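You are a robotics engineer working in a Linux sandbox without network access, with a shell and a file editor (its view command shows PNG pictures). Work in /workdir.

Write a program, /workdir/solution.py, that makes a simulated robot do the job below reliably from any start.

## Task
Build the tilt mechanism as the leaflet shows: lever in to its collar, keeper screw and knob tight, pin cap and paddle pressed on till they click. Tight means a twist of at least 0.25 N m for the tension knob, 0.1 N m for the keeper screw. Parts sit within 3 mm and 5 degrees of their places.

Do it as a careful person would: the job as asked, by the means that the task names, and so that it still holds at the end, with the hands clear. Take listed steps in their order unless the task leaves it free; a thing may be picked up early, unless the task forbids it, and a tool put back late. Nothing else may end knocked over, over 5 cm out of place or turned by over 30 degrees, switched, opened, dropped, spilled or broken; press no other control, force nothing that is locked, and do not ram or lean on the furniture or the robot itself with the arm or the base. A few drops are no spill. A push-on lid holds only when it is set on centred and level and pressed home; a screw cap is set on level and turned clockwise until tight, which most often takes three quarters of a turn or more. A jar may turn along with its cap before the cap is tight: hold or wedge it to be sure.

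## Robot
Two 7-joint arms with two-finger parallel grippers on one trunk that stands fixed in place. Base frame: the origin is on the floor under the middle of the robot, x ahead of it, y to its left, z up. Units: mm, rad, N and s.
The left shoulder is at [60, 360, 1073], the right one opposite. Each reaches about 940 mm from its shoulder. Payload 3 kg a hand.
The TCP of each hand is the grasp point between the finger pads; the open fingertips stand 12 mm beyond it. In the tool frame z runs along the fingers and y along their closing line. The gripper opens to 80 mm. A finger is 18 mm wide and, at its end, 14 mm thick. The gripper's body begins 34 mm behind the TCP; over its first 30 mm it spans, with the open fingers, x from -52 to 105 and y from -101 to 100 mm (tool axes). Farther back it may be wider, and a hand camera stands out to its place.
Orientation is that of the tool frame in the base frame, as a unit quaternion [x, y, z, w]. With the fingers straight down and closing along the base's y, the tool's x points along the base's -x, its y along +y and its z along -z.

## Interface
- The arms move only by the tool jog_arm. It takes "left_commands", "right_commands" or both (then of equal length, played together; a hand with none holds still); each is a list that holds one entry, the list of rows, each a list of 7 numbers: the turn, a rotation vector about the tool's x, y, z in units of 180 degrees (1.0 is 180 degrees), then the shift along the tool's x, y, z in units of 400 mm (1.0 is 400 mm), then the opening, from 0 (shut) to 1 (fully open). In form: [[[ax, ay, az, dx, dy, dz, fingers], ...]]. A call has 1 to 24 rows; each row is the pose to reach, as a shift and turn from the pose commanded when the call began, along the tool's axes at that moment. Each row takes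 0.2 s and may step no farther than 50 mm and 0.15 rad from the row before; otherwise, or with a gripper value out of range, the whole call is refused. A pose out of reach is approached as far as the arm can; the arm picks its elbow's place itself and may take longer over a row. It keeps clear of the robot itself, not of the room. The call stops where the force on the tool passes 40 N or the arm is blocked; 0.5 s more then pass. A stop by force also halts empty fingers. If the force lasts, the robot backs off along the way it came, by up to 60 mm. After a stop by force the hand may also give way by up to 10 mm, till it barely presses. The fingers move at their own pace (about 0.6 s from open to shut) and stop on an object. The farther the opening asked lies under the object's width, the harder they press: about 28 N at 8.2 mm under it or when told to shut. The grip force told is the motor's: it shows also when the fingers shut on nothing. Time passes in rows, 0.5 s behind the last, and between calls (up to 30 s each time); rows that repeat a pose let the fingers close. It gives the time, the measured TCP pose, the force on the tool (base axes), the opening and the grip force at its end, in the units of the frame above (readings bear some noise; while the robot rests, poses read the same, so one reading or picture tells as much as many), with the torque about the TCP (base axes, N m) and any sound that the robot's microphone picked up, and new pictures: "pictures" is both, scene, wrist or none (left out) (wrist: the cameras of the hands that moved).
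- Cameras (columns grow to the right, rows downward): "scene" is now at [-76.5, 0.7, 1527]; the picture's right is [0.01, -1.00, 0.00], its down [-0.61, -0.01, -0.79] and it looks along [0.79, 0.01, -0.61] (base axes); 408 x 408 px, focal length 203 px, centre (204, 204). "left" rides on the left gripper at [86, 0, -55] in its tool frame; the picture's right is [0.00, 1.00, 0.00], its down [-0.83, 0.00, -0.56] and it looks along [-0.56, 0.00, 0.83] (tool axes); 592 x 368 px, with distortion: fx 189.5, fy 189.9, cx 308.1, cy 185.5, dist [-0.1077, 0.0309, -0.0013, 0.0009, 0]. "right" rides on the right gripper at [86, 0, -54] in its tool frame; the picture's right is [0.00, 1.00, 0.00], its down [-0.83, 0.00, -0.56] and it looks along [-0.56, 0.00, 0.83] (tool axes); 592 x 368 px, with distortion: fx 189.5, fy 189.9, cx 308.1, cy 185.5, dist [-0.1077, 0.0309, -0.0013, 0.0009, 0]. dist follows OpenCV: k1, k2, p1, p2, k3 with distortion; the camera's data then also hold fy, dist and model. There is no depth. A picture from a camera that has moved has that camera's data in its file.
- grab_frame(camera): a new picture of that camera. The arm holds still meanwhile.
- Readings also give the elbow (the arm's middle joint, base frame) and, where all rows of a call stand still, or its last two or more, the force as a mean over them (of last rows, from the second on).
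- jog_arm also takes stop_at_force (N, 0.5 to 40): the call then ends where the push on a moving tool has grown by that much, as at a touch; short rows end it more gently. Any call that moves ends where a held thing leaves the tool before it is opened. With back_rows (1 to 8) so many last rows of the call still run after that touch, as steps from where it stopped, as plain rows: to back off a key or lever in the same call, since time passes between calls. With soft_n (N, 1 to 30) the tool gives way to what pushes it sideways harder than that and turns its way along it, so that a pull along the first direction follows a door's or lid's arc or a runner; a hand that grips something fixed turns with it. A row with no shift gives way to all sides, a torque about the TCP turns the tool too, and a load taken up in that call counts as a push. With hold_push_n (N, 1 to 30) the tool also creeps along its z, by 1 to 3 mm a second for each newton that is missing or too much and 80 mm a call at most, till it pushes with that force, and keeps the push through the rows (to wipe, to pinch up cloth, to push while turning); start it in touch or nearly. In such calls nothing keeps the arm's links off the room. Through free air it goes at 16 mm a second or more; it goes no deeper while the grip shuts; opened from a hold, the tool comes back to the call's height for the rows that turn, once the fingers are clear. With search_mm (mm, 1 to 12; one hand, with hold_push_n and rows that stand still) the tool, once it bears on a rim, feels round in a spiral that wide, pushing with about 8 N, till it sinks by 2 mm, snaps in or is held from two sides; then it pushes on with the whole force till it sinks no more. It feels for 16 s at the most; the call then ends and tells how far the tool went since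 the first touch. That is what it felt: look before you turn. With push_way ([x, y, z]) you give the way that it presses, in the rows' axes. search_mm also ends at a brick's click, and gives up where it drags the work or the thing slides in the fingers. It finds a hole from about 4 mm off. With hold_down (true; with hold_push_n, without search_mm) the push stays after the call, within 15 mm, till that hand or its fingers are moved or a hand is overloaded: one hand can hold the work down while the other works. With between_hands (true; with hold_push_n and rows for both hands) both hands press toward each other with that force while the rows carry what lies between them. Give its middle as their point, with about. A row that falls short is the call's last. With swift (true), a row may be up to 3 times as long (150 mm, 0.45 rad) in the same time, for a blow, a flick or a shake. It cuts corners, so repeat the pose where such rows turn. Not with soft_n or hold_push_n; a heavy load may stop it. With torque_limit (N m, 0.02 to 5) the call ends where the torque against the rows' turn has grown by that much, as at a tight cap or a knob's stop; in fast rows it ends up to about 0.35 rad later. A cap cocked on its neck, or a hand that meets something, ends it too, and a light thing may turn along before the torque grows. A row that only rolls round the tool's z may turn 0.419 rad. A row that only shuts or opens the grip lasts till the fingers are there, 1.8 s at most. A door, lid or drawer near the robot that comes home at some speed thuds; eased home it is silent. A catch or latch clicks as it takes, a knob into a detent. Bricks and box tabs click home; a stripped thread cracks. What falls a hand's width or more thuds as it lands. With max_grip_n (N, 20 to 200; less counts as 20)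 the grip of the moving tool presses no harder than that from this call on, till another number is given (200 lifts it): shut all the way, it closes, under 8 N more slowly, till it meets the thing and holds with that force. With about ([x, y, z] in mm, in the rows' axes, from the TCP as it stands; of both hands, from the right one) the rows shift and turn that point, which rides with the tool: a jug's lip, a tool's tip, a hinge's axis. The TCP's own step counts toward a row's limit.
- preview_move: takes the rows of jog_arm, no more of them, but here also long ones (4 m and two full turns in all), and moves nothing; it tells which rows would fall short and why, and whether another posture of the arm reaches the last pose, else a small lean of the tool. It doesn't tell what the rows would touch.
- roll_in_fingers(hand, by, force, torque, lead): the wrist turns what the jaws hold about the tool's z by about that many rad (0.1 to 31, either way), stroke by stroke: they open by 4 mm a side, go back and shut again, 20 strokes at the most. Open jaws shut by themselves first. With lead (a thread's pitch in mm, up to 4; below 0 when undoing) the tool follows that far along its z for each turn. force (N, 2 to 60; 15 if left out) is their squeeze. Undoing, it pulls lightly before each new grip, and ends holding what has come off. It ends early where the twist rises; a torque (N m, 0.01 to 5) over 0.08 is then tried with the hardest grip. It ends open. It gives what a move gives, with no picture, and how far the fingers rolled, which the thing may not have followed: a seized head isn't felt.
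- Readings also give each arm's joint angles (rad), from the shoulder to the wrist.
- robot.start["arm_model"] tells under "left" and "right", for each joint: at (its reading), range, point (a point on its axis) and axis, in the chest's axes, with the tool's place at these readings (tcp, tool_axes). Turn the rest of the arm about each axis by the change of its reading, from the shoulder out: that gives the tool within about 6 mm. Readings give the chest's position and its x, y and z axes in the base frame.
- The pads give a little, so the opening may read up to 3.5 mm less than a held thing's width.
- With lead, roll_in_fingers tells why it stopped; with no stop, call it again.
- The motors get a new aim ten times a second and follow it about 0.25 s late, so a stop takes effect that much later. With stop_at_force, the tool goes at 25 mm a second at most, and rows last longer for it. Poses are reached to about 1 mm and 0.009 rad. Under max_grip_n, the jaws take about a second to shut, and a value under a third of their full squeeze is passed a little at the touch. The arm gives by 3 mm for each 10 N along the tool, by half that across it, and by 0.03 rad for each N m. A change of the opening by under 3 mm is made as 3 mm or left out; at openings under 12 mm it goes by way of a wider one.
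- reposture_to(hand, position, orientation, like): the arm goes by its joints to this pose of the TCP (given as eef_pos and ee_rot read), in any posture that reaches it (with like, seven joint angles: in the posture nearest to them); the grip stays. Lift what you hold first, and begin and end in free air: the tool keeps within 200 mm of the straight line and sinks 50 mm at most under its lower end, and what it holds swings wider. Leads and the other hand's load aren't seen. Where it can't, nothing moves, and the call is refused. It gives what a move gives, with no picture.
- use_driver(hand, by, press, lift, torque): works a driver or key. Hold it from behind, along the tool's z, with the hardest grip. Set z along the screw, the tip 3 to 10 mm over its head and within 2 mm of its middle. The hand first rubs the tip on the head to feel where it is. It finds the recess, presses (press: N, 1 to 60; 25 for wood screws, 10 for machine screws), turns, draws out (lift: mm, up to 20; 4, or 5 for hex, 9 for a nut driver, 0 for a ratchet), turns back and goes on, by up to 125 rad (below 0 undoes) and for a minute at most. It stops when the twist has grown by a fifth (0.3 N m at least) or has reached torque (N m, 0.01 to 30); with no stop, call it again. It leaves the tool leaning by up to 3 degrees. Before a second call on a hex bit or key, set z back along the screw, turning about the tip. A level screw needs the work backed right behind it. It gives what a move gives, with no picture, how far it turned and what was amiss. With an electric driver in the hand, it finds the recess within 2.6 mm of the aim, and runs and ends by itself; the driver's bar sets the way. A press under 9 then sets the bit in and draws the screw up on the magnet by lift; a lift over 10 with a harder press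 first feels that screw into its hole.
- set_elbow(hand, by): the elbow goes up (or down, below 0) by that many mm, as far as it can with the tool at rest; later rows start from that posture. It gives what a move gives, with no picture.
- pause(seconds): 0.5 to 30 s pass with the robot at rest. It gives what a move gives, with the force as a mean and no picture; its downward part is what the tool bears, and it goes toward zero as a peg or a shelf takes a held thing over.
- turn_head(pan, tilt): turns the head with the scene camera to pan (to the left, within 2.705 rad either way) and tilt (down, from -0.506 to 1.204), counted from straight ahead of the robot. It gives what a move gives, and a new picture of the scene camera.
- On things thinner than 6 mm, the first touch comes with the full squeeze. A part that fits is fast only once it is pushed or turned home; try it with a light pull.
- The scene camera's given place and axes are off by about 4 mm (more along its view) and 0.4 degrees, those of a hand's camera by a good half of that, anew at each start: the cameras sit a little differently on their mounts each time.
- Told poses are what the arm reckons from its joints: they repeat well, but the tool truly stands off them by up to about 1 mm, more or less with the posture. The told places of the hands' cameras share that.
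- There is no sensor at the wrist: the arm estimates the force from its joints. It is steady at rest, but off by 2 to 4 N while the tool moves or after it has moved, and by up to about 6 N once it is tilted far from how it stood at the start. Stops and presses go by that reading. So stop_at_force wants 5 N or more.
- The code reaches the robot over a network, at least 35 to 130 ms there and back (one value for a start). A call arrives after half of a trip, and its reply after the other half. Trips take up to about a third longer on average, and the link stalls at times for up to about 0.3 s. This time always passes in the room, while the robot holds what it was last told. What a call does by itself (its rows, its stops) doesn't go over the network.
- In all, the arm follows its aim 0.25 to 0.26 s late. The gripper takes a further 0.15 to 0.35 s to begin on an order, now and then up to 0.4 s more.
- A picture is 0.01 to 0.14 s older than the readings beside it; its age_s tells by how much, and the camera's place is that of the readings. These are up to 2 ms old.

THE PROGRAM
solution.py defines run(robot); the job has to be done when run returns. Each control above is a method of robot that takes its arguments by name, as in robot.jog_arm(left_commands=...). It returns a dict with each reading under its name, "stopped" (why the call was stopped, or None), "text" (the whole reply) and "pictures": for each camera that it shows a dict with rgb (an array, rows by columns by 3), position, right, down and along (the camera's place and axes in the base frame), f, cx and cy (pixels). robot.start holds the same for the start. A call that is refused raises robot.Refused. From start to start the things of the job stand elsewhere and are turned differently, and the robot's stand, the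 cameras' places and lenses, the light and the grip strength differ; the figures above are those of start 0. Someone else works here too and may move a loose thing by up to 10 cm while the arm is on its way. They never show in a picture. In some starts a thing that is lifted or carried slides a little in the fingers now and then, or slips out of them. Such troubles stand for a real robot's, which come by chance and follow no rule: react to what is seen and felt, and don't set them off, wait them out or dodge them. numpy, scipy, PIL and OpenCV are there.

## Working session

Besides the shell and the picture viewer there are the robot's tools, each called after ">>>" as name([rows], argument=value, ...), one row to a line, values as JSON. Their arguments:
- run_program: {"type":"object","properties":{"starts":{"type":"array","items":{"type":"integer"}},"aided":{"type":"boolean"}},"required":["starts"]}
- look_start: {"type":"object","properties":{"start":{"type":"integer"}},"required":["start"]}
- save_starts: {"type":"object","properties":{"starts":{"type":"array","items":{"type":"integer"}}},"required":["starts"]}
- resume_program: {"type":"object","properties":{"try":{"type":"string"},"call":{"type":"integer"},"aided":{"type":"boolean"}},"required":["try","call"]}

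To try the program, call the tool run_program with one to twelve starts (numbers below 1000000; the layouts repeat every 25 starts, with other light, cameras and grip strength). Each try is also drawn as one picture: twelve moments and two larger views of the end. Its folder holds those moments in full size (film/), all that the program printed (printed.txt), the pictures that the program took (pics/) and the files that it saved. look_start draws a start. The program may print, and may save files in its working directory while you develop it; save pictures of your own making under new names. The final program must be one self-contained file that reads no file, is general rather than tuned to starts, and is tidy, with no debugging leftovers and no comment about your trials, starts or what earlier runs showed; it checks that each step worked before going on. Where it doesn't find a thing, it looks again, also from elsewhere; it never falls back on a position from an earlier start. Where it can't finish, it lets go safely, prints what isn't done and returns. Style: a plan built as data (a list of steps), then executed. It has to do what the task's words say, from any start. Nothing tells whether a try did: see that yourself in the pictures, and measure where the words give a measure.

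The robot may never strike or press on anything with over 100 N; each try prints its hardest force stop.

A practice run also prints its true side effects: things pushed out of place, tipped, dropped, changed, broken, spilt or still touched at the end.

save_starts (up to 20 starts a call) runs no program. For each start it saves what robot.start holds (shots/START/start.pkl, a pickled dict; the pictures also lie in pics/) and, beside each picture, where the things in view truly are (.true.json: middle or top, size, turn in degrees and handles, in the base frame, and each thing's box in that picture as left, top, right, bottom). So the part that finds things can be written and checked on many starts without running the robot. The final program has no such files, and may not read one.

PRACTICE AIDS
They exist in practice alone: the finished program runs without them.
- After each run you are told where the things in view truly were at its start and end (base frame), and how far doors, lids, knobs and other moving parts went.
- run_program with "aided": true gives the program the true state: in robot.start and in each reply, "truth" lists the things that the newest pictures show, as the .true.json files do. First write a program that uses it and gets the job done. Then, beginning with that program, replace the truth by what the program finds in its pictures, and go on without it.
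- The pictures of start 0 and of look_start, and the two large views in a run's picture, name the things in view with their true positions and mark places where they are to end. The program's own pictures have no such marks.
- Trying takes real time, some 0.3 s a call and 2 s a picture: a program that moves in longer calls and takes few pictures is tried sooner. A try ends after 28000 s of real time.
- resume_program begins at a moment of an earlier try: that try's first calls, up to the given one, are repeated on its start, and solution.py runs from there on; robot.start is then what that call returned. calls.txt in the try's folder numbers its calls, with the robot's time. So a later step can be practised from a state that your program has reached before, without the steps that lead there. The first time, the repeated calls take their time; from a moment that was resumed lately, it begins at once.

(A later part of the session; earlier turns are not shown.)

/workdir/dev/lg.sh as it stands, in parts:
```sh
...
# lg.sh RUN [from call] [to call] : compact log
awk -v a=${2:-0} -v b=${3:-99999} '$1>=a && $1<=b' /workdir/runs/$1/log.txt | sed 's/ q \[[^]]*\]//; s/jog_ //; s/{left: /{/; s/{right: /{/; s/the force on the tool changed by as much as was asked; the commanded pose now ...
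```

```bash
cd /workdir; cat src/h_steps.py; cat dev/logx.py; cat dev/ls.py
```

```text
# ---------------------------------------------------------------- the steps

DRIVER = "screwdriver"
NUDGES = [np.zeros(3)] * 2 + [apply(turn(Z, degrees), (size, 0, 0)) for size, degrees in
                              ((1, 0), (1, 180), (1, 90), (1, 270), (2, 45), (2, 225), (2, 135), (2, 315))]
# The screwdriver's pose as it passes from hand to hand, and the left hand's grips from behind.
MEETING = frame((0, 1, 1), (620, -120, 900))
FROM_BEHIND = grips(177, 33, (0,), (0, 180))
# Where the left hand holds against the push of the right one.
BACKINGS = {"cap": SEATS["pin"] @ shift(0, 0, 91.5), "paddle": frame(Y, (LEVER_HOLE[0], 33, 36))}


def clear_ground(bench, poses):
    """Moves aside what stands where the plate is to come."""
    for name in movable(bench):
        if min(gap(SHAPES["plate"], pose, apply(bench.pose(name), SHAPES[name].cloud)) for pose in poses) < 9:
            set_aside(bench, name)


def draw_plate(bench):
    """Hooks the shut fingers behind the nearer cheek and draws the plate toward the robot."""
    plate = bench.poses["plate"]
    toward = -np.sign(plate[0, 1]) * plate[:3, 1]
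    pull = toward * np.clip(plate[0, 3] - 790, 30, 90)
    clear_ground(bench, [shift(share * pull) @ plate for share in (0.5, 1)])
    hooks = [shift(10 * toward) @ plate @ shift(-5, 0, 52) @ turn(Z, 90 * np.sign(plate[0, 1])) @ turn(Y, pitch) @ DOWN
             for pitch in (-15, -22, -29)]
    rated = [(*bench.rate(hand, [[hook, shift(0, 0, 40) @ hook] for hook in hooks], 0, bench.points()), hand) for hand in bench.hands]
    best, _, hand = min(rated, key=lambda r: r[1])
    if best is None:
        raise Trouble("the plate is out of reach")
    bench.park(hand.other)
    bench.travel(hand, shift(0, 0, 40) @ hooks[best], 0)
    if not hand.feel(hooks[best], step=4):
        hand.feel(shift(pull + 10 * toward + 14 * Z) @ hooks[best], force=30, step=5)
    hand.feel(shift(-6 * toward) @ hand.aim, shift(0, 0, 40) @ hand.aim, force=15, step=5)


def bring_plate(bench):
    work = bench.board @ WORK
    clear_ground(bench, [work])
    if "plate" not in bench.poses:
        locate(bench, "plate")
    if apart(bench.poses["plate"], work) > 6:
        if not transfer(bench, bench.hands, "plate", on_floor(bench.poses["plate"]), on_floor(work), False, movable(bench)):
            draw_plate(bench)
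            withdraw(bench)
            survey(bench)  # the board may have slid along
        hand = fetch(bench, "plate", on_floor(work), bench.hands).hand
        set_down(bench, hand, on_floor(work))
    sight_plate(bench, bench.left)
    if apart(bench.poses["plate"], work) > 10:
        raise Trouble("the plate is not at the place for the work")


def bring(bench, name):
    """Fetches a part and holds it before its seat; returns the turn that it has there."""
    hand = bench.hand_for(name)
    if bench.watcher is not hand:
        sight_plate(bench, hand)
    fetch(bench, name, in_seat(bench, name), [hand])
    return approach(bench, hand, in_seat(bench, name))


def take_aim(bench, hand):
    """Measures the load and, where enough of it shows, the plate in one picture."""
    shot = hand.look()
    shot.blockers.append((hand.other.shape(), hand.other.pose))
    check_load(bench, hand, shot)
    found = fit_plate(bench, bench.poses["plate"], [shot], 1.5, (4, 3, 2, 1.5))
    if found.support > 0.3 and found.count > 100:
        bench.poses["plate"] = found.pose


def insert(bench, hand, spin):
    """Slides the load into its seat by feel; where it bears on something, tries a little to the sides."""
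    name, part = hand.held, PARTS[hand.held]
    take_aim(bench, hand)
    seat, way = bench.seat(name), np.array(part.way, float)
    at = lambda point: seat @ shift(point) @ spin @ hand.grip.pose
    hand.feel(at(way[0]))
    depth = way[0, 2]
    for count, nudge in enumerate(NUDGES):
        ahead = [(*way[np.abs(way[:, 2] - depth).argmin(), :2], depth), *way[way[:, 2] < depth], way[-1] - 3 * Z]
        hand.feel(*(at(point + nudge) for point in ahead), force=9 if count else 6)
        if not hand.bears(hand.grip):
            raise Trouble(f"the {name} has left the fingers")
        depth = (inv(seat) @ bench.pose(name))[2, 3]
        if depth - way[-1, 2] <= part.home:
            bench.mounted[name] = inv(bench.poses["plate"]) @ seat @ shift(way[-1])
            return
        hand.line(shift(3 * seat[:3, 2]) @ hand.aim, step=3)
        depth += 3
    hand.feel(shift((way[0, 2] - depth) * seat[:3, 2]) @ hand.aim, force=20, step=4)
    raise Trouble(f"the {name} does not go in")


def mount(bench, name):
    hand = bench.hand_for(name)
    if name not in bench.mounted:
        insert(bench, hand, bring(bench, name))
        let_go(hand)
    check_seat(bench, hand, name)


def touch(bench, hand, spot):
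    """Sets the shut fingertips against a spot whose z points out of it; returns the force read before the touch."""
    pitches = [(pitch, spin) for pitch in (-28, -40, -55, 40, 55) for spin in range(0, 360, 15)]
    tips = [turn(Z, spin) @ turn(Y, pitch) @ DOWN @ shift(9.2 * np.sign(pitch), 0, -12.4) for pitch, spin in pitches]
    ways = [[spot @ shift(0, 0, out) @ tip for out in (4, 10, 20)] for tip in tips]
    best, _ = bench.rate(hand, ways, 0, bench.cloud(hand), [abs(pitch) / 15 for pitch, _ in pitches], 0)
    if best is None:
        raise Trouble(f"the {hand.name} hand has no room to press")
    bench.travel(hand, ways[best][-1], 0)
    hand.feel(ways[best][0], step=4)
    idle = hand.force
    if not hand.feel(spot @ shift(0, 0, -8) @ tips[best], force=5, step=1):
        raise Trouble(f"the {hand.name} hand felt nothing to press on")
    return idle


def clicked(bench):
    return any("snap" in sound or "click" in sound for hand in bench.hands for sound in hand.sounds)


def squeeze(bench, idles):
    """Presses with both hands across the plate, equally hard and harder step by step, till it clicks; then eases off."""
    left, right = bench.hands
    ways, starts = [-hand.side * bench.poses["plate"][:3, 1] for hand in bench.hands], [hand.aim for hand in bench.hands]
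    for force in (8, 14, 20, 25, 29, 33, 36, 42, 50):
        goals = [shift(way * np.clip((force + (hand.force - idle) @ way) / 2.4, 0, 6)) @ hand.aim
                 for hand, way, idle in zip(bench.hands, ways, idles)]
        reply = left.rows([blend(left.aim, goals[0], 0.5), goals[0]], partner=[blend(right.aim, goals[1], 0.5), goals[1]])
        if clicked(bench) or reply["stopped"]:
            break
    eased = [[blend(hand.aim, shift(-12 * way) @ start, share) for share in np.linspace(0, 1, 9)[1:]]
             for hand, way, start in zip(bench.hands, ways, starts)]
    left.rows(eased[0], partner=eased[1])


def press_on(bench, name):
    """The right hand pushes a part on till it clicks, while the left one holds against it."""
    left, right = bench.hands
    if name == "paddle" and name not in bench.mounted:
        bench.mounted["lever"] = check_seat(bench, right, "lever")
    spin = None if name in bench.mounted else bring(bench, name)
    if spin is not None:
        left.sounds, right.sounds = [], []
    if not clicked(bench):
        idle = touch(bench, left, bench.poses["plate"] @ BACKINGS[name])
        if spin is not None:
            insert(bench, right, spin)
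            let_go(right)
        if not clicked(bench):
            squeeze(bench, (idle, touch(bench, right, bench.pose(name) @ shift(0, 0, SHAPES[name].size[2] + 2))))
        left.feel(shift(15 * bench.poses["plate"][:3, 1]) @ left.aim, force=15, step=5)
    check_seat(bench, right, name)
    if not clicked(bench):
        raise Trouble(f"the {name} has not clicked")


def screw_on_knob(bench):
    """Sets the knob on the stud and turns it till it is down and tight."""
    hand = bench.left
    if "knob" in bench.mounted:
        grip, place = PARTS["knob"].grips[0], on_floor(bench.pose("knob"))
        cost, pose = access(bench, hand, "knob", grip, place, bench.cloud(hand, "knob"))
        if cost == np.inf:
            raise Trouble("there is no room to turn the knob")
        bench.travel(hand, shift(0, 0, 50) @ pose @ grip.pose, grip.width + 12)
        hand.feel(pose @ grip.pose, step=4)
    else:
        insert(bench, hand, bring(bench, "knob"))
        grip, hand.held, hand.grip = hand.grip, None, None
    to_go = lambda: (inv(bench.seat("knob")) @ hand.pose @ inv(grip.pose))[2, 3]
    tight = False
    while not tight and to_go() > -4:
        by = np.clip((to_go() + 4.5) / 1.5 * 2 * np.pi, 3, 31)
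        before, stopped = to_go(), hand.work("roll_in_fingers", by=by, force=30, torque=0.4, lead=1.5)["stopped"]
        tight = "twist" in (stopped or "")
        if before - to_go() < 0.2:
            break
    down = to_go() < 2.5
    if tight and not down:
        hand.work("roll_in_fingers", by=-3, force=30, torque=1, lead=-1.5)
    bench.mounted["knob"] = SEATS["knob"] @ shift(0, 0, 0 if down else to_go())
    hand.asked = 0
    hand.fingers(grip.width + 10)
    hand.feel(shift(0, 0, 45) @ hand.aim, force=12, step=5)
    check_seat(bench, hand, "knob")
    if not (tight and down):
        raise Trouble("the knob is not down and tight")


def hand_over(bench, giver, choices):
    """Passes the screwdriver to the other hand, which takes it in one of the given grips."""
    taker = giver.other
    bench.park(taker)
    bench.travel(giver, MEETING @ giver.grip.pose)
    shots = [giver.look()]
    check_load(bench, giver, shots[0])
    ways = [[bench.pose(DRIVER) @ grip.pose @ shift(0, 0, -out) for out in (0, 25, 55)] for grip in choices]
    best, _ = bench.rate(taker, ways, 50, bench.cloud(taker))
    if best is None:
        raise Trouble("there is no room to pass the screwdriver")
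    bench.travel(taker, ways[best][-1], 50)
    shots.append(taker.look())
    shots[1].blockers.append((giver.shape(), giver.pose))
    pose = fit(SHAPES[DRIVER], bench.pose(DRIVER), shots, (1.5, 1.5, 1.5, 1, 1, 1)).pose
    if not taker.feel(pose @ choices[best].pose, force=8, step=5):
        taker.fingers(0)
    if not taker.bears(choices[best]):
        taker.fingers(50)
        taker.feel(ways[best][-1], force=15, step=5)
        raise Trouble(f"the {taker.name} hand did not get hold of the screwdriver")
    taker.held, taker.move, taker.grip = DRIVER, replace(giver.move, grip=choices[best]), choices[best]
    giver.grip = replace(giver.grip, width=42)
    let_go(giver)
    giver.line(giver.aim @ shift(0, 0, -50), step=15)
    bench.park(giver)


def pick_driver(bench):
    locate(bench, DRIVER)
    pose = bench.poses[DRIVER]
    if bench.driver_home is None:
        bench.driver_home = pose
    move = transfer(bench, [bench.right], DRIVER, on_floor(pose), on_floor(pose), False)
    if move:
        return pick(bench, move)
    fetch(bench, DRIVER, on_floor(bench.driver_home), [bench.right])


def take_driver(bench):
    """Ends with the screwdriver held from behind by the left hand."""
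    if bench.left.held != DRIVER:
        if bench.right.held != DRIVER:
            pick_driver(bench)
        hand_over(bench, bench.right, FROM_BEHIND)
        check_load(bench, bench.left, bench.left.look())


def drive_screw(bench):
    """Turns the keeper screw in till it is down and tight."""
    take_driver(bench)
    hand = bench.left
    head = lambda: bench.pose("screw") @ shift(0, 0, SHAPES["screw"].size[2])
    spin = approach(bench, hand, Place(head(), np.outer((6, 30), Z), 0))
    for height in (8, 5):
        take_aim(bench, hand)
        if hand.feel(shift(0, 0, height) @ head() @ spin @ hand.grip.pose, step=3):
            hand.line(shift(0, 0, 5) @ hand.aim, step=3)
    stopped = None
    for _ in range(6):
        reply = hand.work("use_driver", by=60, press=10, lift=4, torque=0.3)
        sunk = min(0.2 * reply.get("turned", 0), (bench.mounted["screw"] - SEATS["screw"])[2, 3])
        bench.mounted["screw"], stopped = shift(0, 0, -sunk) @ bench.mounted["screw"], reply["stopped"]
        if stopped:
            break
    down = (inv(bench.seat("screw")) @ bench.pose(DRIVER))[2, 3] < SHAPES["screw"].size[2] + 2.5
    hand.feel(shift(0, 0, 30) @ hand.aim, force=15, step=4)
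    if not ("twist" in (stopped or "") and down):
        raise Trouble(f"the keeper screw is not down and tight ({stopped})")
    bench.mounted["screw"] = SEATS["screw"]


def return_driver(bench):
    home = bench.driver_home
    if bench.left.held == DRIVER:
        hand_over(bench, bench.left, PARTS[DRIVER].grips)
    if bench.right.held != DRIVER:
        pick_driver(bench)
    set_down(bench, bench.right, on_floor(home))
    locate(bench, DRIVER)
    if apart(bench.poses[DRIVER] @ turn(Z, -heading(inv(home) @ bench.poses[DRIVER])), home) > 20:
        raise Trouble("the screwdriver is not back in its place")


def withdraw(bench):
    for hand in bench.hands:
        bench.park(hand)


# ---------------------------------------------------------------- the plan

PLAN = [
    ("find the parts", survey),
    ("bring the plate within reach of both hands", bring_plate),
    ("calibrate the hand cameras on the plate", calibrate_cameras),
    ("set the rubber stop on its peg", mount, "stop"),
    ("lower the housing between the cheeks", mount, "housing"),
    ("push the pivot pin through", mount, "pin"),
    ("press the pin cap on", press_on, "cap"),
    ("set the spring over the stud", mount, "spring"),
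    ("set the sleeve over the spring", mount, "sleeve"),
    ("lay the washer on the spring", mount, "washer"),
    ("screw the tension knob on tight", screw_on_knob),
    ("push the lever in to its collar", mount, "lever"),
    ("set the keeper over the lever", mount, "keeper"),
    ("set the keeper screw in its hole", mount, "screw"),
    ("tighten the keeper screw", drive_screw),
    ("put the screwdriver back", return_driver),
    ("press the paddle on", press_on, "paddle"),
    ("stand the gas lift in the socket", mount, "gas lift"),
    ("take the hands away", withdraw),
]
TRIES = 5


def recover(bench):
    """After a trouble: notes what the hands have lost, and sets down what they still hold, except the screwdriver."""
    bench.watcher = None
    for hand in bench.hands:
        name = hand.held
        if name and not hand.bears(hand.grip):
            bench.poses[name] = grounded(name, bench.pose(name), BOARD)
            bench.tumbled.add(name)
            hand.held = hand.grip = None
        elif name == "plate":
            set_down(bench, hand, on_floor(bench.board @ WORK))
        elif name and name != DRIVER:
            cloud, poses = bench.cloud(hand), itertools.chain([hand.move.source], (pose for _, pose in free_places(bench, name)))
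            place = next((p for p in map(on_floor, poses) if access(bench, hand, name, hand.move.grip, p, cloud)[0] < np.inf), None)
            if place is None:
                raise Trouble(f"there is no place to set the {name} down")
            set_down(bench, hand, place)


def carry_out(bench, action, *arguments):
    """Does one step, recovering and trying again after a trouble; tells whether it is done."""
    for attempt in range(TRIES):
        try:
            if attempt:
                recover(bench)
            action(bench, *arguments)
            return True
        except Trouble as trouble:
            print(f"  trouble: {trouble}")
    return False


def run(robot):
    bench = Bench(robot)
    for index, (title, *step) in enumerate(PLAN):
        print(title)
        if not carry_out(bench, *step):
            if "board" in bench.poses:
                carry_out(bench, recover)
                if any(hand.held == DRIVER for hand in bench.hands):
                    carry_out(bench, return_driver)
                carry_out(bench, withdraw)
            print("Not done: " + "; ".join(title for title, *_ in PLAN[index:]))
            return
    print("The tilt mechanism is built.")


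# ================================================================ DEV LOGGER (not part of the final program)
import pickle, os, json, time, traceback, sys
_NAMES={'mechanism plate':'plate','rubber stop':'stop','rocker housing':'housing','pivot pin':'pin','tension spring':'spring','spring sleeve':'sleeve','spring washer':'washer','height lever':'lever','lever keeper':'keeper','short gas lift':'gas lift','pin cap':'cap','tension knob':'knob','height paddle':'paddle','cross screwdriver':'screwdriver','keeper screw':'screw'}
class _D: calls=0; pics=0; clock=0; truth={}; fresh=set(); f=None; bench=None; shots=[]; step=0
def _log(*a):
    if _D.f is None: _D.f=open('log.txt','a',buffering=1)
    _D.f.write('%4d %6.1f '%(_D.calls,_D.clock)+' '.join(str(x) for x in a)+'\n')
def _r(v,n=1): return np.round(np.asarray(v,float),n).tolist()
def _where(): return '>'.join(f.name for f in traceback.extract_stack()[:-2] if not f.name.startswith(('_','<')) and f.name not in('run','carry_out','call','rows','line','main','wrapper'))[-70:]
def _err(name,pose):
    t=_D.truth.get(name)
    if t is None: return 'notruth'
    e=apply(pose,SHAPES[name].middle)-np.array(t['centre'])
    s='err%s'%_r(e)
    if name in('plate','housing','keeper'): s+=' dyaw %.1f'%((heading(pose)-t['yaw']-(-90 if name=='keeper' else 90)+180)%360-180)
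    return s+(' tilt %.0f'%t.get('tilt',0))+('' if name in _D.fresh else ' STALE')
def _rel(name):
    t,p=_D.truth.get(name),_D.truth.get('plate')
    if not t or not p: return ''
    P=shift(p['centre'][0],p['centre'][1],749)@turn(Z,p['yaw']+90)
    return 'true-in-plate %s want %s'%(_r(apply(inv(P),t['centre'])),_r(apply(SEATS[name],SHAPES[name].middle)) if name in SEATS else '')
_call=Hand.call
def _call2(self,control,**a):
    try: reply=_call(self,control,**a)
    finally: _D.calls+=1
    _D.clock=reply.get('clock',0)
    opts={k:(len(v[0]) if k.endswith('commands') else v) for k,v in a.items()}
    extra=[l for l in reply['text'].splitlines() if l.startswith('heard')] if control=='jog_arm' else [l for l in reply['text'].splitlines() if not l.startswith(('left_','right_','chest','head ','clock'))]
    _log(self.name[0],control[:4],str(opts).replace('_commands','').replace("'",'').replace('stop_at_force','saf'),'p',_r(self.pose[:3,3]),'z',_r(self.pose[:3,2],2),'F',_r(self.force),'op %.1f'%self.opening,
         'q',_r(self.joints,1),'STOP:'+str(reply['stopped']) if reply['stopped'] else '',extra or '',_where())
    return reply
Hand.call=_call2
_track=Hand.track
def _track2(self,poses,stopped):
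    _track(self,poses,stopped)
    if apart(poses[0],poses[-1])>.01:
        with open('track.txt','a') as f: f.write(json.dumps([_D.calls,self.name,bool(stopped),self.held,_r((poses[-1]-poses[-2])[:3,3],2),_r((self.pose-poses[-1])[:3,3],2),_r(rotvec(self.pose@inv(poses[-1])),2),_r(self.force),_r(self.doubt,2),round(apart(poses[0],poses[-1]),1)])+'\n')
Hand.track=_track2
def _look(self):
    reply=self.robot.grab_frame(camera=self.name); _D.calls+=1; _D.pics+=1; _D.clock=reply.get('clock',_D.clock)
    _D.fresh=set()
    for x in reply.get('truth') or []:
        n=_NAMES.get(x['name'],x['name']); _D.truth[n]=x; _D.fresh.add(n)
    pic=reply['pictures'][self.name]; shot=Shot(pic,self); shot.no=_D.calls; B=_D.bench
    os.makedirs('shots',exist_ok=True)
    pickle.dump(dict(pic={**pic,'rgb':cv2.imencode('.png',np.asarray(pic['rgb'],np.uint8))[1]},hand=self.name,truth=dict(_D.truth),fresh=_D.fresh,state=_state(B)),open('shots/%04d.pkl'%_D.calls,'wb'))
    _log(self.name[0],'LOOK',_where())
    return shot
Hand.look=_look
def _state(B):
    return dict(poses=dict(B.poses),mounted=dict(B.mounted),tumbled=set(B.tumbled),watcher=B.watcher and B.watcher.name,driver_home=B.driver_home,calls=_D.calls,step=_D.step,truth=dict(_D.truth),
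        hands=[dict(mount=h.mount,wood=h.wood,held=h.held,grip=h.grip and dict(vars(h.grip)),sounds=list(h.sounds),barred=list(h.barred),aim=h.aim,asked=h.asked,doubt=h.doubt.copy(),move=h.move and (dict(vars(h.move.grip)),h.move.source),lens=h.lens,pose=h.pose,joints=h.joints,opening=h.opening) for h in B.hands])
_fit=fit
def fit(shape,pose,shots,slack,*a,**k):
    f=_fit(shape,pose,shots,slack,*a,**k); who=sys._getframe(1).f_code.co_name
    if who not in('examine','<listcomp>','find_board'):
        n=next(n for n,s in SHAPES.items() if s is shape)
        _log('  FIT',who,n,'shots',[getattr(s,'no',0) for s in shots],'sup %.2f n %d'%(f.support,f.count),'moved',_r(apply(f.pose,shape.middle)-apply(pose,shape.middle)),'turned',_r(rotvec(f.pose@inv(pose))),_err(n,f.pose))
    return f
_exam=Evidence.examine
def _exam2(self,name,pose):
    f=_exam(self,name,pose)
    if sys._getframe(1).f_code.co_name=='confirm': _log('  EXAM',name,'sup %.2f n %d'%(f.support,f.count),_err(name,f.pose))
    return f
Evidence.examine=_exam2
_search=Evidence.search
def _search2(self,name,*a,**k):
    t=time.process_time(); fits=_search(self,name,*a,**k)
    _log('  SEARCH',name,' | '.join('%.2f %s'%(f.support,_err(name,f.pose)) for f in distinct(name,fits)[:3]),'cpu %.1f'%(time.process_time()-t))
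    return fits
Evidence.search=_search2
_confirm=confirm
def confirm(B,name,pose):
    ok=_confirm(B,name,pose); _log('  CONFIRM',name,ok,_err(name,B.poses[name]) if ok else '', 'z',_r(B.poses[name][:3,2],2) if ok else ''); return ok
_pick=pick
def pick(B,m):
    _log('  PICK',m.name,m.hand.name,'grip',PARTS[m.name].grips.index(m.grip),'cost %.1f'%m.cost,'to',_r(m.target.pose[:3,3])); return _pick(B,m)
_seat=check_seat
def check_seat(B,h,name):
    try: return _seat(B,h,name)
    finally: _log('  SEAT',name,name in B.mounted,_rel(name))
_insert=insert
def insert(B,h,spin):
    name=h.held
    try: return _insert(B,h,spin)
    finally: _log('  INSERTED',name,name in B.mounted,'in seat frame',_r((inv(B.seat(name))@h.pose@inv(h.grip.pose))[:3,3]))
_cal=calibrate
def calibrate(h,*a):
    p=_cal(h,*a); _log('  MOUNT',h.name,_r(h.mount,2),'' if p is None else _err('plate',p)); return p
_tinit=Trouble.__init__
def _tinit2(self,*a): _tinit(self,*a); _log('TROUBLE',*a,_where())
Trouble.__init__=_tinit2
_carry=carry_out
def carry_out(B,action,*a):
    _D.bench=B; _D.step=next((i for i,p in enumerate(PLAN) if p[1] is action and p[2:]==a),-1)
    _log('==== STEP',_D.step,action.__name__,*a,'cpu %.0f'%time.process_time())
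    pickle.dump(_state(B),open('state%02d.pkl'%_D.step,'wb'))
    if _D.step>_CFG.get('until',99): raise SystemExit
    return _carry(B,action,*a)
_CFG=json.load(open('/workdir/tmp/cfg.json')) if os.path.exists('/workdir/tmp/cfg.json') else {}
_binit=Bench.__init__
def _binit2(B,robot):
    if 'state' in _CFG:
        first=pickle.load(open(_CFG['start'],'rb'))
        for k in('arm_model','pictures'): robot.start[k]=first[k]
    else: pickle.dump({k:robot.start[k] for k in robot.start},open('start.pkl','wb'))
    _binit(B,robot); _D.bench=B
    for x in robot.start.get('truth') or []: _D.truth[_NAMES.get(x['name'],x['name'])]=x
    if 'state' in _CFG:
        s=pickle.load(open(_CFG['state'],'rb')); _D.calls=s['calls']; _D.truth=s['truth']
        B.poses,B.mounted,B.tumbled,B.driver_home=s['poses'],s['mounted'],s['tumbled'],s['driver_home']; B.watcher=s['watcher'] and getattr(B,s['watcher'])
        for h,d in zip(B.hands,s['hands']):
            for k in('mount','wood','held','sounds','barred','aim','asked','lens','doubt'): setattr(h,k,d[k])
            h.move=d['move'] and Move(0,h,h.held,Grip(**d['move'][0]),d['move'][1],None)
            h.grip=d['grip'] and Grip(**d['grip'])
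Bench.__init__=_binit2
_run=run
def run(robot):
    global print
    real=print
    def print(*a):
        _log('PRINT',*a)
        if not any(a[0]==p[0] for p in PLAN): real(str(_D.step),*a)
    if 'state' in _CFG:
        k=pickle.load(open(_CFG['state'],'rb'))['step']
        PLAN[:k]=[('skip',lambda b:None)]*k
    try: _run(robot)
    except SystemExit: real('until')
    except Exception:
        _log('CRASH',traceback.format_exc()); real('CRASH',traceback.format_exc()[-400:])
    _log('END cpu %.0f'%time.process_time())
"""exec(open('dev/ls.py').read()): L(run,call) -> Shot with .truth .state ; bench_at(run,call)"""
exec(open('/workdir/dev/base.py').read())
from PIL import Image
class FH:
    shapes={}; shape=Hand.shape
def L(run,call):
    d=pickle.load(open(f'/workdir/runs/{run}/shots/{call:04d}.pkl','rb'))
    hs=d['state']['hands'][d['hand']=='right']; h=FH(); h.name=d['hand']
    for k,v in hs.items(): setattr(h,k,v)
    pic=dict(d['pic']); pic['rgb']=cv2.imdecode(pic['rgb'],1)
    s=Shot(pic,h); s.truth,s.fresh,s.state,s.no=d['truth'],d['fresh'],d['state'],call
    return s
def calls(run): return [int(f[-8:-4]) for f in sorted(glob.glob(f'/workdir/runs/{run}/shots/*.pkl'))]
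def bench_at(run,call=None,step=None):
    class Rb: start=pickle.load(open(f'/workdir/runs/{run}/start.pkl','rb'))
    B=Bench(Rb); s=L(run,call).state if call else pickle.load(open(f'/workdir/runs/{run}/state{step:02d}.pkl','rb'))
    B.poses,B.mounted,B.tumbled,B.driver_home=s['poses'],s['mounted'],s['tumbled'],s['driver_home']
    for h,d in zip(B.hands,s['hands']):
        for k in('mount','wood','held','barred','aim','asked','lens','pose','joints','opening'): setattr(h,k,d[k])
        h.grip=d['grip'] and Grip(**d['grip'])
    return B
def TC(s,n): return np.array(s.truth[n]['centre'],float)
exec(open('/workdir/dev/offshot.py').read().split('def overlay')[1].join(['def overlay','']))
_bench_at=bench_at
def bench_at(*a,**k):
    B=_bench_at(*a,**k)
    for n,p in B.poses.items(): B.poses[n]=rigid(p[:3,:3],p[:3,3])
    for n,p in B.mounted.items(): B.mounted[n]=rigid(p[:3,:3],p[:3,3])
    return B
```

```bash
cd /workdir; for s in 19 1 2 3; do echo "== $s"; grep -n "roll\|SEAT knob\|INSERTED knob\|FIT check_seat knob" runs/028_start$s/log.txt | sed 's/ q \[[^]]*\]//' | cut -c1-330 | head -12; done; cat dev/lg.sh; cat dev/offshot.py | tail -20
```

```text
== 19
423: 288  545.0   INSERTED knob True in seat frame [0.2, -0.1, 10.7]
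424: 289  610.2 l roll {hand: left, by: np.float64(31.0), force: 30, torque: 0.4, lead: 1.5} p [753.9, 143.8, 859.0] z [0.01, 0.01, -1.0] F [0.4, 0.3, -1.2] op 69.0  ['fingers rolled: 19.548', 'strokes: 7'] screw_on_knob>work
425: 290  674.3 l roll {hand: left, by: np.float64(31.0), force: 30, torque: 0.4, lead: 1.5} p [753.4, 143.7, 857.8] z [0.0, 0.0, -1.0] F [0.2, -0.5, 0.0] op 68.2  ['fingers rolled: 15.708', 'strokes: 6'] screw_on_knob>work
426: 291  721.0 l roll {hand: left, by: np.float64(31.0), force: 30, torque: 0.4, lead: 1.5} p [753.8, 144.3, 856.9] z [-0.0, -0.0, -1.0] F [0.1, -0.5, -1.3] op 68.2 STOP:the twist at the wrist rose to the torque asked for ['fingers rolled: 6.336', 'strokes: 5', 'stopped: the twist at the wrist rose to the torque asked for'] scr
427: 292  743.9 l roll {hand: left, by: -3, force: 30, torque: 1, lead: -1.5} p [754.1, 144.1, 857.4] z [0.0, -0.01, -1.0] F [-0.4, 1.1, -0.7] op 66.3  ['fingers rolled: -3.002', 'strokes: 3'] screw_on_knob>work
434: 297  749.7   FIT check_seat knob shots [297] sup 0.31 n 48 moved [-3.0, 0.9, -3.8] turned [0.2, -0.3, 0.0] err[-2.7, 0.9, 2.9] tilt 0
438: 299  752.8   FIT check_seat knob shots [297, 299] sup 0.25 n 120 moved [-2.2, -1.0, -4.4] turned [-0.3, 0.9, -0.1] err[-1.9, -1.2, 2.3] tilt 0
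442: 301  758.0   FIT check_seat knob shots [297, 299, 301] sup 0.30 n 190 moved [-0.8, 0.3, -6.4] turned [0.0, 0.4, -0.1] err[-0.4, 0.1, 0.3] tilt 0
444: 301  758.0   SEAT knob False true-in-plate [64.9, 0.3, 91.0] want [66.3, 0.0, 91.0]
== 1
468: 322  599.4   INSERTED knob True in seat frame [-0.4, -0.5, 7.1]
469: 323  666.5 l roll {hand: left, by: np.float64(31.0), force: 30, torque: 0.4, lead: 1.5} p [751.8, 160.3, 853.9] z [0.0, 0.0, -1.0] F [-0.6, -0.7, -0.5] op 68.3  ['fingers rolled: 19.548', 'strokes: 7'] screw_on_knob>work
470: 324  730.7 l roll {hand: left, by: np.float64(31.0), force: 30, torque: 0.4, lead: 1.5} p [751.1, 160.9, 850.9] z [0.0, 0.01, -1.0] F [-1.3, -0.9, -0.5] op 68.2  ['fingers rolled: 15.708', 'strokes: 6'] screw_on_knob>work
471: 325  755.9 l roll {hand: left, by: np.float64(18.813045335758275), force: 30, torque: 0.4, lead: 1.5} p [751.4, 160.5, 850.7] z [-0.0, -0.0, -1.0] F [-0.6, -0.8, 0.4] op 67.5 STOP:the twist at the wrist rose to the torque asked for ['fingers rolled: 2.356', 'strokes: 3', 'stopped: the twist at the wrist rose to the torque a
478: 330  762.9   FIT check_seat knob shots [330] sup 0.27 n 61 moved [0.7, 0.4, -0.0] turned [-0.2, -0.7, -0.2] err[0.7, 1.4, -0.0] tilt 0
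479: 330  762.9   SEAT knob True true-in-plate [65.3, -0.5, 91.0] want [66.3, 0.0, 91.0]
== 2
398: 268  520.8   INSERTED knob True in seat frame [0.1, -0.4, 10.6]
399: 269  584.6 l roll {hand: left, by: np.float64(31.0), force: 30, torque: 0.4, lead: 1.5} p [763.7, 142.8, 857.1] z [0.02, 0.0, -1.0] F [-1.0, 0.8, -0.8] op 68.2  ['fingers rolled: 19.199', 'strokes: 7'] screw_on_knob>work
400: 270  648.0 l roll {hand: left, by: np.float64(31.0), force: 30, torque: 0.4, lead: 1.5} p [762.4, 143.1, 856.3] z [0.02, -0.0, -1.0] F [-0.6, 2.0, -1.0] op 67.4  ['fingers rolled: 15.708', 'strokes: 6'] screw_on_knob>work
401: 271  693.4 l roll {hand: left, by: np.float64(31.0), force: 30, torque: 0.4, lead: 1.5} p [763.2, 143.3, 855.9] z [0.01, -0.0, -1.0] F [-0.4, 1.2, -0.5] op 66.0 STOP:the twist at the wrist rose to the torque asked for ['fingers rolled: 6.336', 'strokes: 5', 'stopped: the twist at the wrist rose to the torque asked for'] scr
402: 272  715.5 l roll {hand: left, by: -3, force: 30, torque: 1, lead: -1.5} p [763.2, 143.3, 856.1] z [0.02, 0.01, -1.0] F [-0.6, 1.1, -1.9] op 66.2  ['fingers rolled: -3.002', 'strokes: 3'] screw_on_knob>work
409: 277  722.2   FIT check_seat knob shots [277] sup 0.29 n 49 moved [-2.5, 0.6, -2.8] turned [-0.0, -0.2, 0.0] err[-2.0, 1.8, 2.3] tilt 0
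413: 279  725.4   FIT check_seat knob shots [277, 279] sup 0.28 n 120 moved [-1.0, -0.3, -4.4] turned [-0.4, -0.2, -0.0] err[-0.7, 0.7, 0.6] tilt 0
417: 281  730.6   FIT check_seat knob shots [277, 279, 281] sup 0.31 n 190 moved [-0.6, -0.0, -4.8] turned [0.4, -0.0, 0.2] err[-0.2, 0.9, 0.2] tilt 0
419: 281  730.6   SEAT knob False true-in-plate [64.8, 0.1, 91.0] want [66.3, 0.0, 91.0]
== 3
479: 330  622.1   INSERTED knob True in seat frame [0.2, 0.3, 7.9]
480: 331  686.9 l roll {hand: left, by: np.float64(31.0), force: 30, torque: 0.4, lead: 1.5} p [757.1, 45.8, 855.8] z [0.0, 0.0, -1.0] F [0.9, 1.8, -0.4] op 69.1  ['fingers rolled: 19.199', 'strokes: 7'] screw_on_knob>work
481: 332  748.3 l roll {hand: left, by: np.float64(31.0), force: 30, torque: 0.4, lead: 1.5} p [757.8, 45.8, 854.5] z [0.01, -0.01, -1.0] F [0.4, 1.4, 0.1] op 69.1  ['fingers rolled: 15.708', 'strokes: 6'] screw_on_knob>work
482: 333  773.5 l roll {hand: left, by: np.float64(31.0), force: 30, torque: 0.4, lead: 1.5} p [757.5, 46.1, 854.8] z [0.01, -0.01, -1.0] F [0.6, -0.5, -0.4] op 69.1 STOP:the twist at the wrist rose to the torque asked for ['fingers rolled: 2.339', 'strokes: 3', 'stopped: the twist at the wrist rose to the torque asked for'] scr
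483: 334  784.6 l roll {hand: left, by: -3, force: 30, torque: 1, lead: -1.5} p [757.8, 46.0, 855.3] z [0.01, 0.01, -1.0] F [0.4, -0.7, 0.7] op 69.1  ['fingers rolled: -3.002', 'strokes: 2'] screw_on_knob>work
490: 339  790.9   FIT check_seat knob shots [339] sup 0.30 n 50 moved [-2.6, 0.4, -3.0] turned [0.0, -0.2, 0.1] err[-0.7, -0.7, 2.3] tilt 0
494: 341  793.9   FIT check_seat knob shots [339, 341] sup 0.31 n 122 moved [-1.1, 0.5, -4.1] turned [0.3, 0.4, -0.2] err[0.4, -0.5, 1.2] tilt 0
498: 343  796.5   FIT check_seat knob shots [339, 341, 343] sup 0.33 n 197 moved [-1.3, 0.5, -3.9] turned [0.2, 0.0, -0.1] err[0.3, -0.4, 1.4] tilt 0
500: 343  796.5   SEAT knob False true-in-plate [64.3, -0.7, 91.0] want [66.3, 0.0, 91.0]
#!/bin/sh
# lg.sh RUN [from call] [to call] : compact log
awk -v a=${2:-0} -v b=${3:-99999} '$1>=a && $1<=b' /workdir/runs/$1/log.txt | sed 's/ q \[[^]]*\]//; s/jog_ //; s/{left: /{/; s/{right: /{/; s/the force on the tool changed by as much as was asked; the commanded pose now lies on the row.s line, as far along as the tool got/TOUCH/; s/stopped in row/row/; s/ (left hand)//; s/ (right hand)//; s/-0\.0,/0,/g; s/0\.0,/0,/g; s/, /,/g; s/  */ /g' | awk '{n=split($NF,p,">"); if(n>3){$NF=p[n-2]">"p[n-1]">"p[n]} print}' | cut -c1-${W:-230}
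    h=FakeHand(); h.mount=np.zeros(6) if mount is None else mount; h.opening=opening
    c=shift(d['position']); c[:3,:3]=Rotation.from_matrix(np.column_stack([d['right'],d['down'],d['along']])).as_matrix()
    lens=shift(86,0,-54.5); lens[:3,:3]=Rotation.from_matrix(np.array([[0,1,0],[-.829,0,-.559],[-.559,0,.829]]).T).as_matrix()
    h.pose=c@inv(lens)
    return Shot(d,h)
def overlay(s,items,centre=None,half=30,sc=8,gamma=.6,blockers=(),rot=True):
    if centre is None: x0=y0=0; H,W=s.rgb.shape[:2]
    else:
        c=s.project(np.array([centre],float))[0]; x0,y0=int(c[0])-half,int(c[1])-half; H=W=2*half
    M=np.array([[sc,0,-(x0-.5)*sc-.5],[0,sc,-(y0-.5)*sc-.5]],float)
    im=cv2.warpAffine((255*(s.rgb/255)**gamma).astype(np.uint8),M,(int(W*sc),int(H*sc)),flags=cv2.INTER_CUBIC)
    for k,(sh,p) in enumerate(items):
        _,px,_=s.outline(sh,p,blockers)
        for q in px@M[:,:2].T+M[:,2]: cv2.circle(im,(int(round(q[0])),int(round(q[1]))),1 if sc>3 else 0,[(0,255,0),(255,0,255),(0,255,255),(255,255,0)][k%4],-1)
    return im[::-1,::-1].copy() if rot else im
def save(ims,cols,out):
    h=max(i.shape[0] for i in ims);w=max(i.shape[1] for i in ims)
    M=np.zeros((h*(-(-len(ims)//cols)),w*cols,3),np.uint8)
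    for k,i in enumerate(ims): M[k//cols*h:k//cols*h+i.shape[0],k%cols*w:k%cols*w+i.shape[1]]=i
    Image.fromarray(M).save(out)
```

```bash
cd /workdir; for n in stop housing pin cap spring sleeve washer knob lever keeper screw; do grep -h "SEAT $n True\|SEAT $n False" runs/028_start*/log.txt | awk '{$1="";$2=""; print}' | cut -c1-90 | head -7; done; grep -h "INSERTED" runs/028_start*/log.txt | awk '{$1="";$2=""; print}' | sort | awk '{n=$2; a[n]=a[n]" "$(NF-2)$(NF-1)$NF} END{for(k in a) print k,a[k]}'
```

```text
  SEAT stop True true-in-plate [-20.4, 0.1, 28.0] want [-20.3, 0.0, 28.0]
  SEAT stop True true-in-plate [-20.4, 0.5, 28.0] want [-20.3, 0.0, 28.0]
  SEAT stop True true-in-plate [-20.4, 0.5, 28.0] want [-20.3, 0.0, 28.0]
  SEAT stop True true-in-plate [-20.2, -0.2, 28.0] want [-20.3, 0.0, 28.0]
  SEAT stop True true-in-plate [-20.4, 0.1, 28.0] want [-20.3, 0.0, 28.0]
  SEAT stop True true-in-plate [-19.2, -0.3, 28.0] want [-20.3, 0.0, 28.0]
  SEAT housing True true-in-plate [14.3, -0.3, 59.0] want [14.7, 0.0, 59.6]
  SEAT housing True true-in-plate [15.3, -0.3, 59.0] want [14.7, 0.0, 59.6]
  SEAT housing True true-in-plate [14.3, -0.5, 59.0] want [14.7, 0.0, 59.6]
  SEAT housing True true-in-plate [14.1, 0.2, 59.0] want [14.7, 0.0, 59.6]
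  SEAT housing True true-in-plate [15.3, -0.1, 59.0] want [14.7, 0.0, 59.6]
  SEAT housing True true-in-plate [14.3, -0.5, 59.0] want [14.7, 0.0, 59.6]
  SEAT pin True true-in-plate [5.9, 1.1, 42.0] want [5.8, 0.8, 43.0]
  SEAT pin True true-in-plate [5.9, 1.0, 42.0] want [5.8, 0.8, 43.0]
  SEAT pin True true-in-plate [5.9, 1.0, 43.0] want [5.8, 0.8, 43.0]
  SEAT pin True true-in-plate [5.9, 0.9, 43.0] want [5.8, 0.8, 43.0]
  SEAT pin True true-in-plate [6.1, 0.2, 43.0] want [5.8, 0.8, 43.0]
  SEAT pin True true-in-plate [5.9, 1.0, 43.0] want [5.8, 0.8, 43.0]
  SEAT cap True true-in-plate [5.3, -42.8, 42.0] want [5.8, -41.6, 43.0]
  SEAT cap True true-in-plate [5.5, -42.7, 42.0] want [5.8, -41.6, 43.0]
  SEAT cap True true-in-plate [5.5, -42.7, 42.0] want [5.8, -41.6, 43.0]
  SEAT cap True true-in-plate [5.7, -42.6, 42.0] want [5.8, -41.6, 43.0]
  SEAT cap True true-in-plate [5.3, -42.8, 42.0] want [5.8, -41.6, 43.0]
  SEAT cap True true-in-plate [5.5, -42.7, 42.0] want [5.8, -41.6, 43.0]
  SEAT spring True true-in-plate [65.3, -0.5, 45.0] want [66.3, 0.0, 44.6]
  SEAT spring True true-in-plate [64.9, 0.3, 45.0] want [66.3, 0.0, 44.6]
  SEAT spring True true-in-plate [65.6, 1.3, 45.0] want [66.3, 0.0, 44.6]
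  SEAT spring True true-in-plate [66.1, 0.6, 45.0] want [66.3, 0.0, 44.6]
  SEAT spring True true-in-plate [65.1, -0.7, 45.0] want [66.3, 0.0, 44.6]
  SEAT sleeve True true-in-plate [66.3, -0.4, 43.0] want [66.3, 0.0, 43.5]
  SEAT sleeve True true-in-plate [64.9, 0.3, 43.0] want [66.3, 0.0, 43.5]
  SEAT sleeve True true-in-plate [66.8, 0.4, 43.0] want [66.3, 0.0, 43.5]
  SEAT sleeve True true-in-plate [65.1, 0.4, 43.0] want [66.3, 0.0, 43.5]
  SEAT sleeve True true-in-plate [67.3, -1.3, 43.0] want [66.3, 0.0, 43.5]
  SEAT washer True true-in-plate [65.3, -0.5, 67.0] want [66.3, 0.0, 67.4]
  SEAT washer True true-in-plate [64.9, 0.3, 67.0] want [66.3, 0.0, 67.4]
  SEAT washer True true-in-plate [65.8, 0.3, 67.0] want [66.3, 0.0, 67.4]
  SEAT washer True true-in-plate [66.3, -0.4, 67.0] want [66.3, 0.0, 67.4]
  SEAT washer True true-in-plate [65.1, -0.7, 67.0] want [66.3, 0.0, 67.4]
  SEAT knob True true-in-plate [65.3, -0.5, 91.0] want [66.3, 0.0, 91.0]
  SEAT knob False true-in-plate [64.9, 0.3, 91.0] want [66.3, 0.0, 91.0]
  SEAT knob False true-in-plate [64.8, 0.1, 91.0] want [66.3, 0.0, 91.0]
  SEAT knob False true-in-plate [64.3, -0.7, 91.0] want [66.3, 0.0, 91.0]
  SEAT knob True true-in-plate [65.1, -0.7, 91.0] want [66.3, 0.0, 91.0]
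  SEAT lever True true-in-plate [-45.7, -69.0, 50.0] want [-46.2, -69.0, 52.0]
  SEAT lever True true-in-plate [-46.9, -68.2, 50.0] want [-46.2, -69.0, 52.0]
  SEAT keeper True true-in-plate [-58.3, -46.0, 59.0] want [-59.2, -45.5, 57.8]
  SEAT keeper True true-in-plate [-58.1, -44.8, 59.0] want [-59.2, -45.5, 57.8]
  SEAT screw True true-in-plate [-75.8, -45.3, 61.0] want [-75.3, -45.5, 54.3]
cap  [-0.2,0.5,0.5] [0.0,1.4,0.0] [0.5,0.6,1.3] [0.5,0.8,2.8] [0.7,0.4,-1.0] [0.7,0.5,0.5]
washer  [0.2,-0.4,1.5] [0.4,0.0,1.6] [0.5,-0.3,2.3] [0.6,-0.3,0.4] [0.6,0.1,2.3]
pin  [-0.1,-0.1,0.4] [-0.4,-0.1,0.7] [-0.7,-0.3,0.5] [0.1,-0.2,0.5] [0.3,-0.5,0.2] [0.8,-0.2,0.5]
knob  [-0.4,-0.5,7.1] [-0.6,-0.0,7.8] [0.1,-0.4,10.6] [0.2,-0.1,10.7] [0.2,0.3,7.9]
spring  [-0.0,-0.1,0.0] [-1.1,0.3,0.1] [0.2,-0.6,1.1] [0.3,0.2,-0.1] [0.9,-0.4,0.1]
lever  [-0.0,-0.8,0.2] [0.5,0.6,-0.7]
screw  [0.3,0.2,6.5]
stop  [0.0,-0.1,-0.1] [0.1,-0.3,0.0] [0.2,-0.4,0.6] [0.5,-0.5,-0.0] [0.6,-0.1,-0.1] [0.8,-0.8,-0.4]
sleeve  [-0.1,-0.3,0.7] [0.1,0.1,-0.8] [0.2,0.4,0.5] [0.3,0.1,0.7] [0.5,0.4,0.0]
keeper  [-0.8,0.7,1.3] [0.2,-0.1,0.8]
housing  [0.0,0.2,0.4] [0.2,0.0,-0.3] [0.3,-0.0,-0.1] [0.3,-0.3,0.1] [0.3,-0.4,0.3] [0.9,-0.4,0.8]
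```

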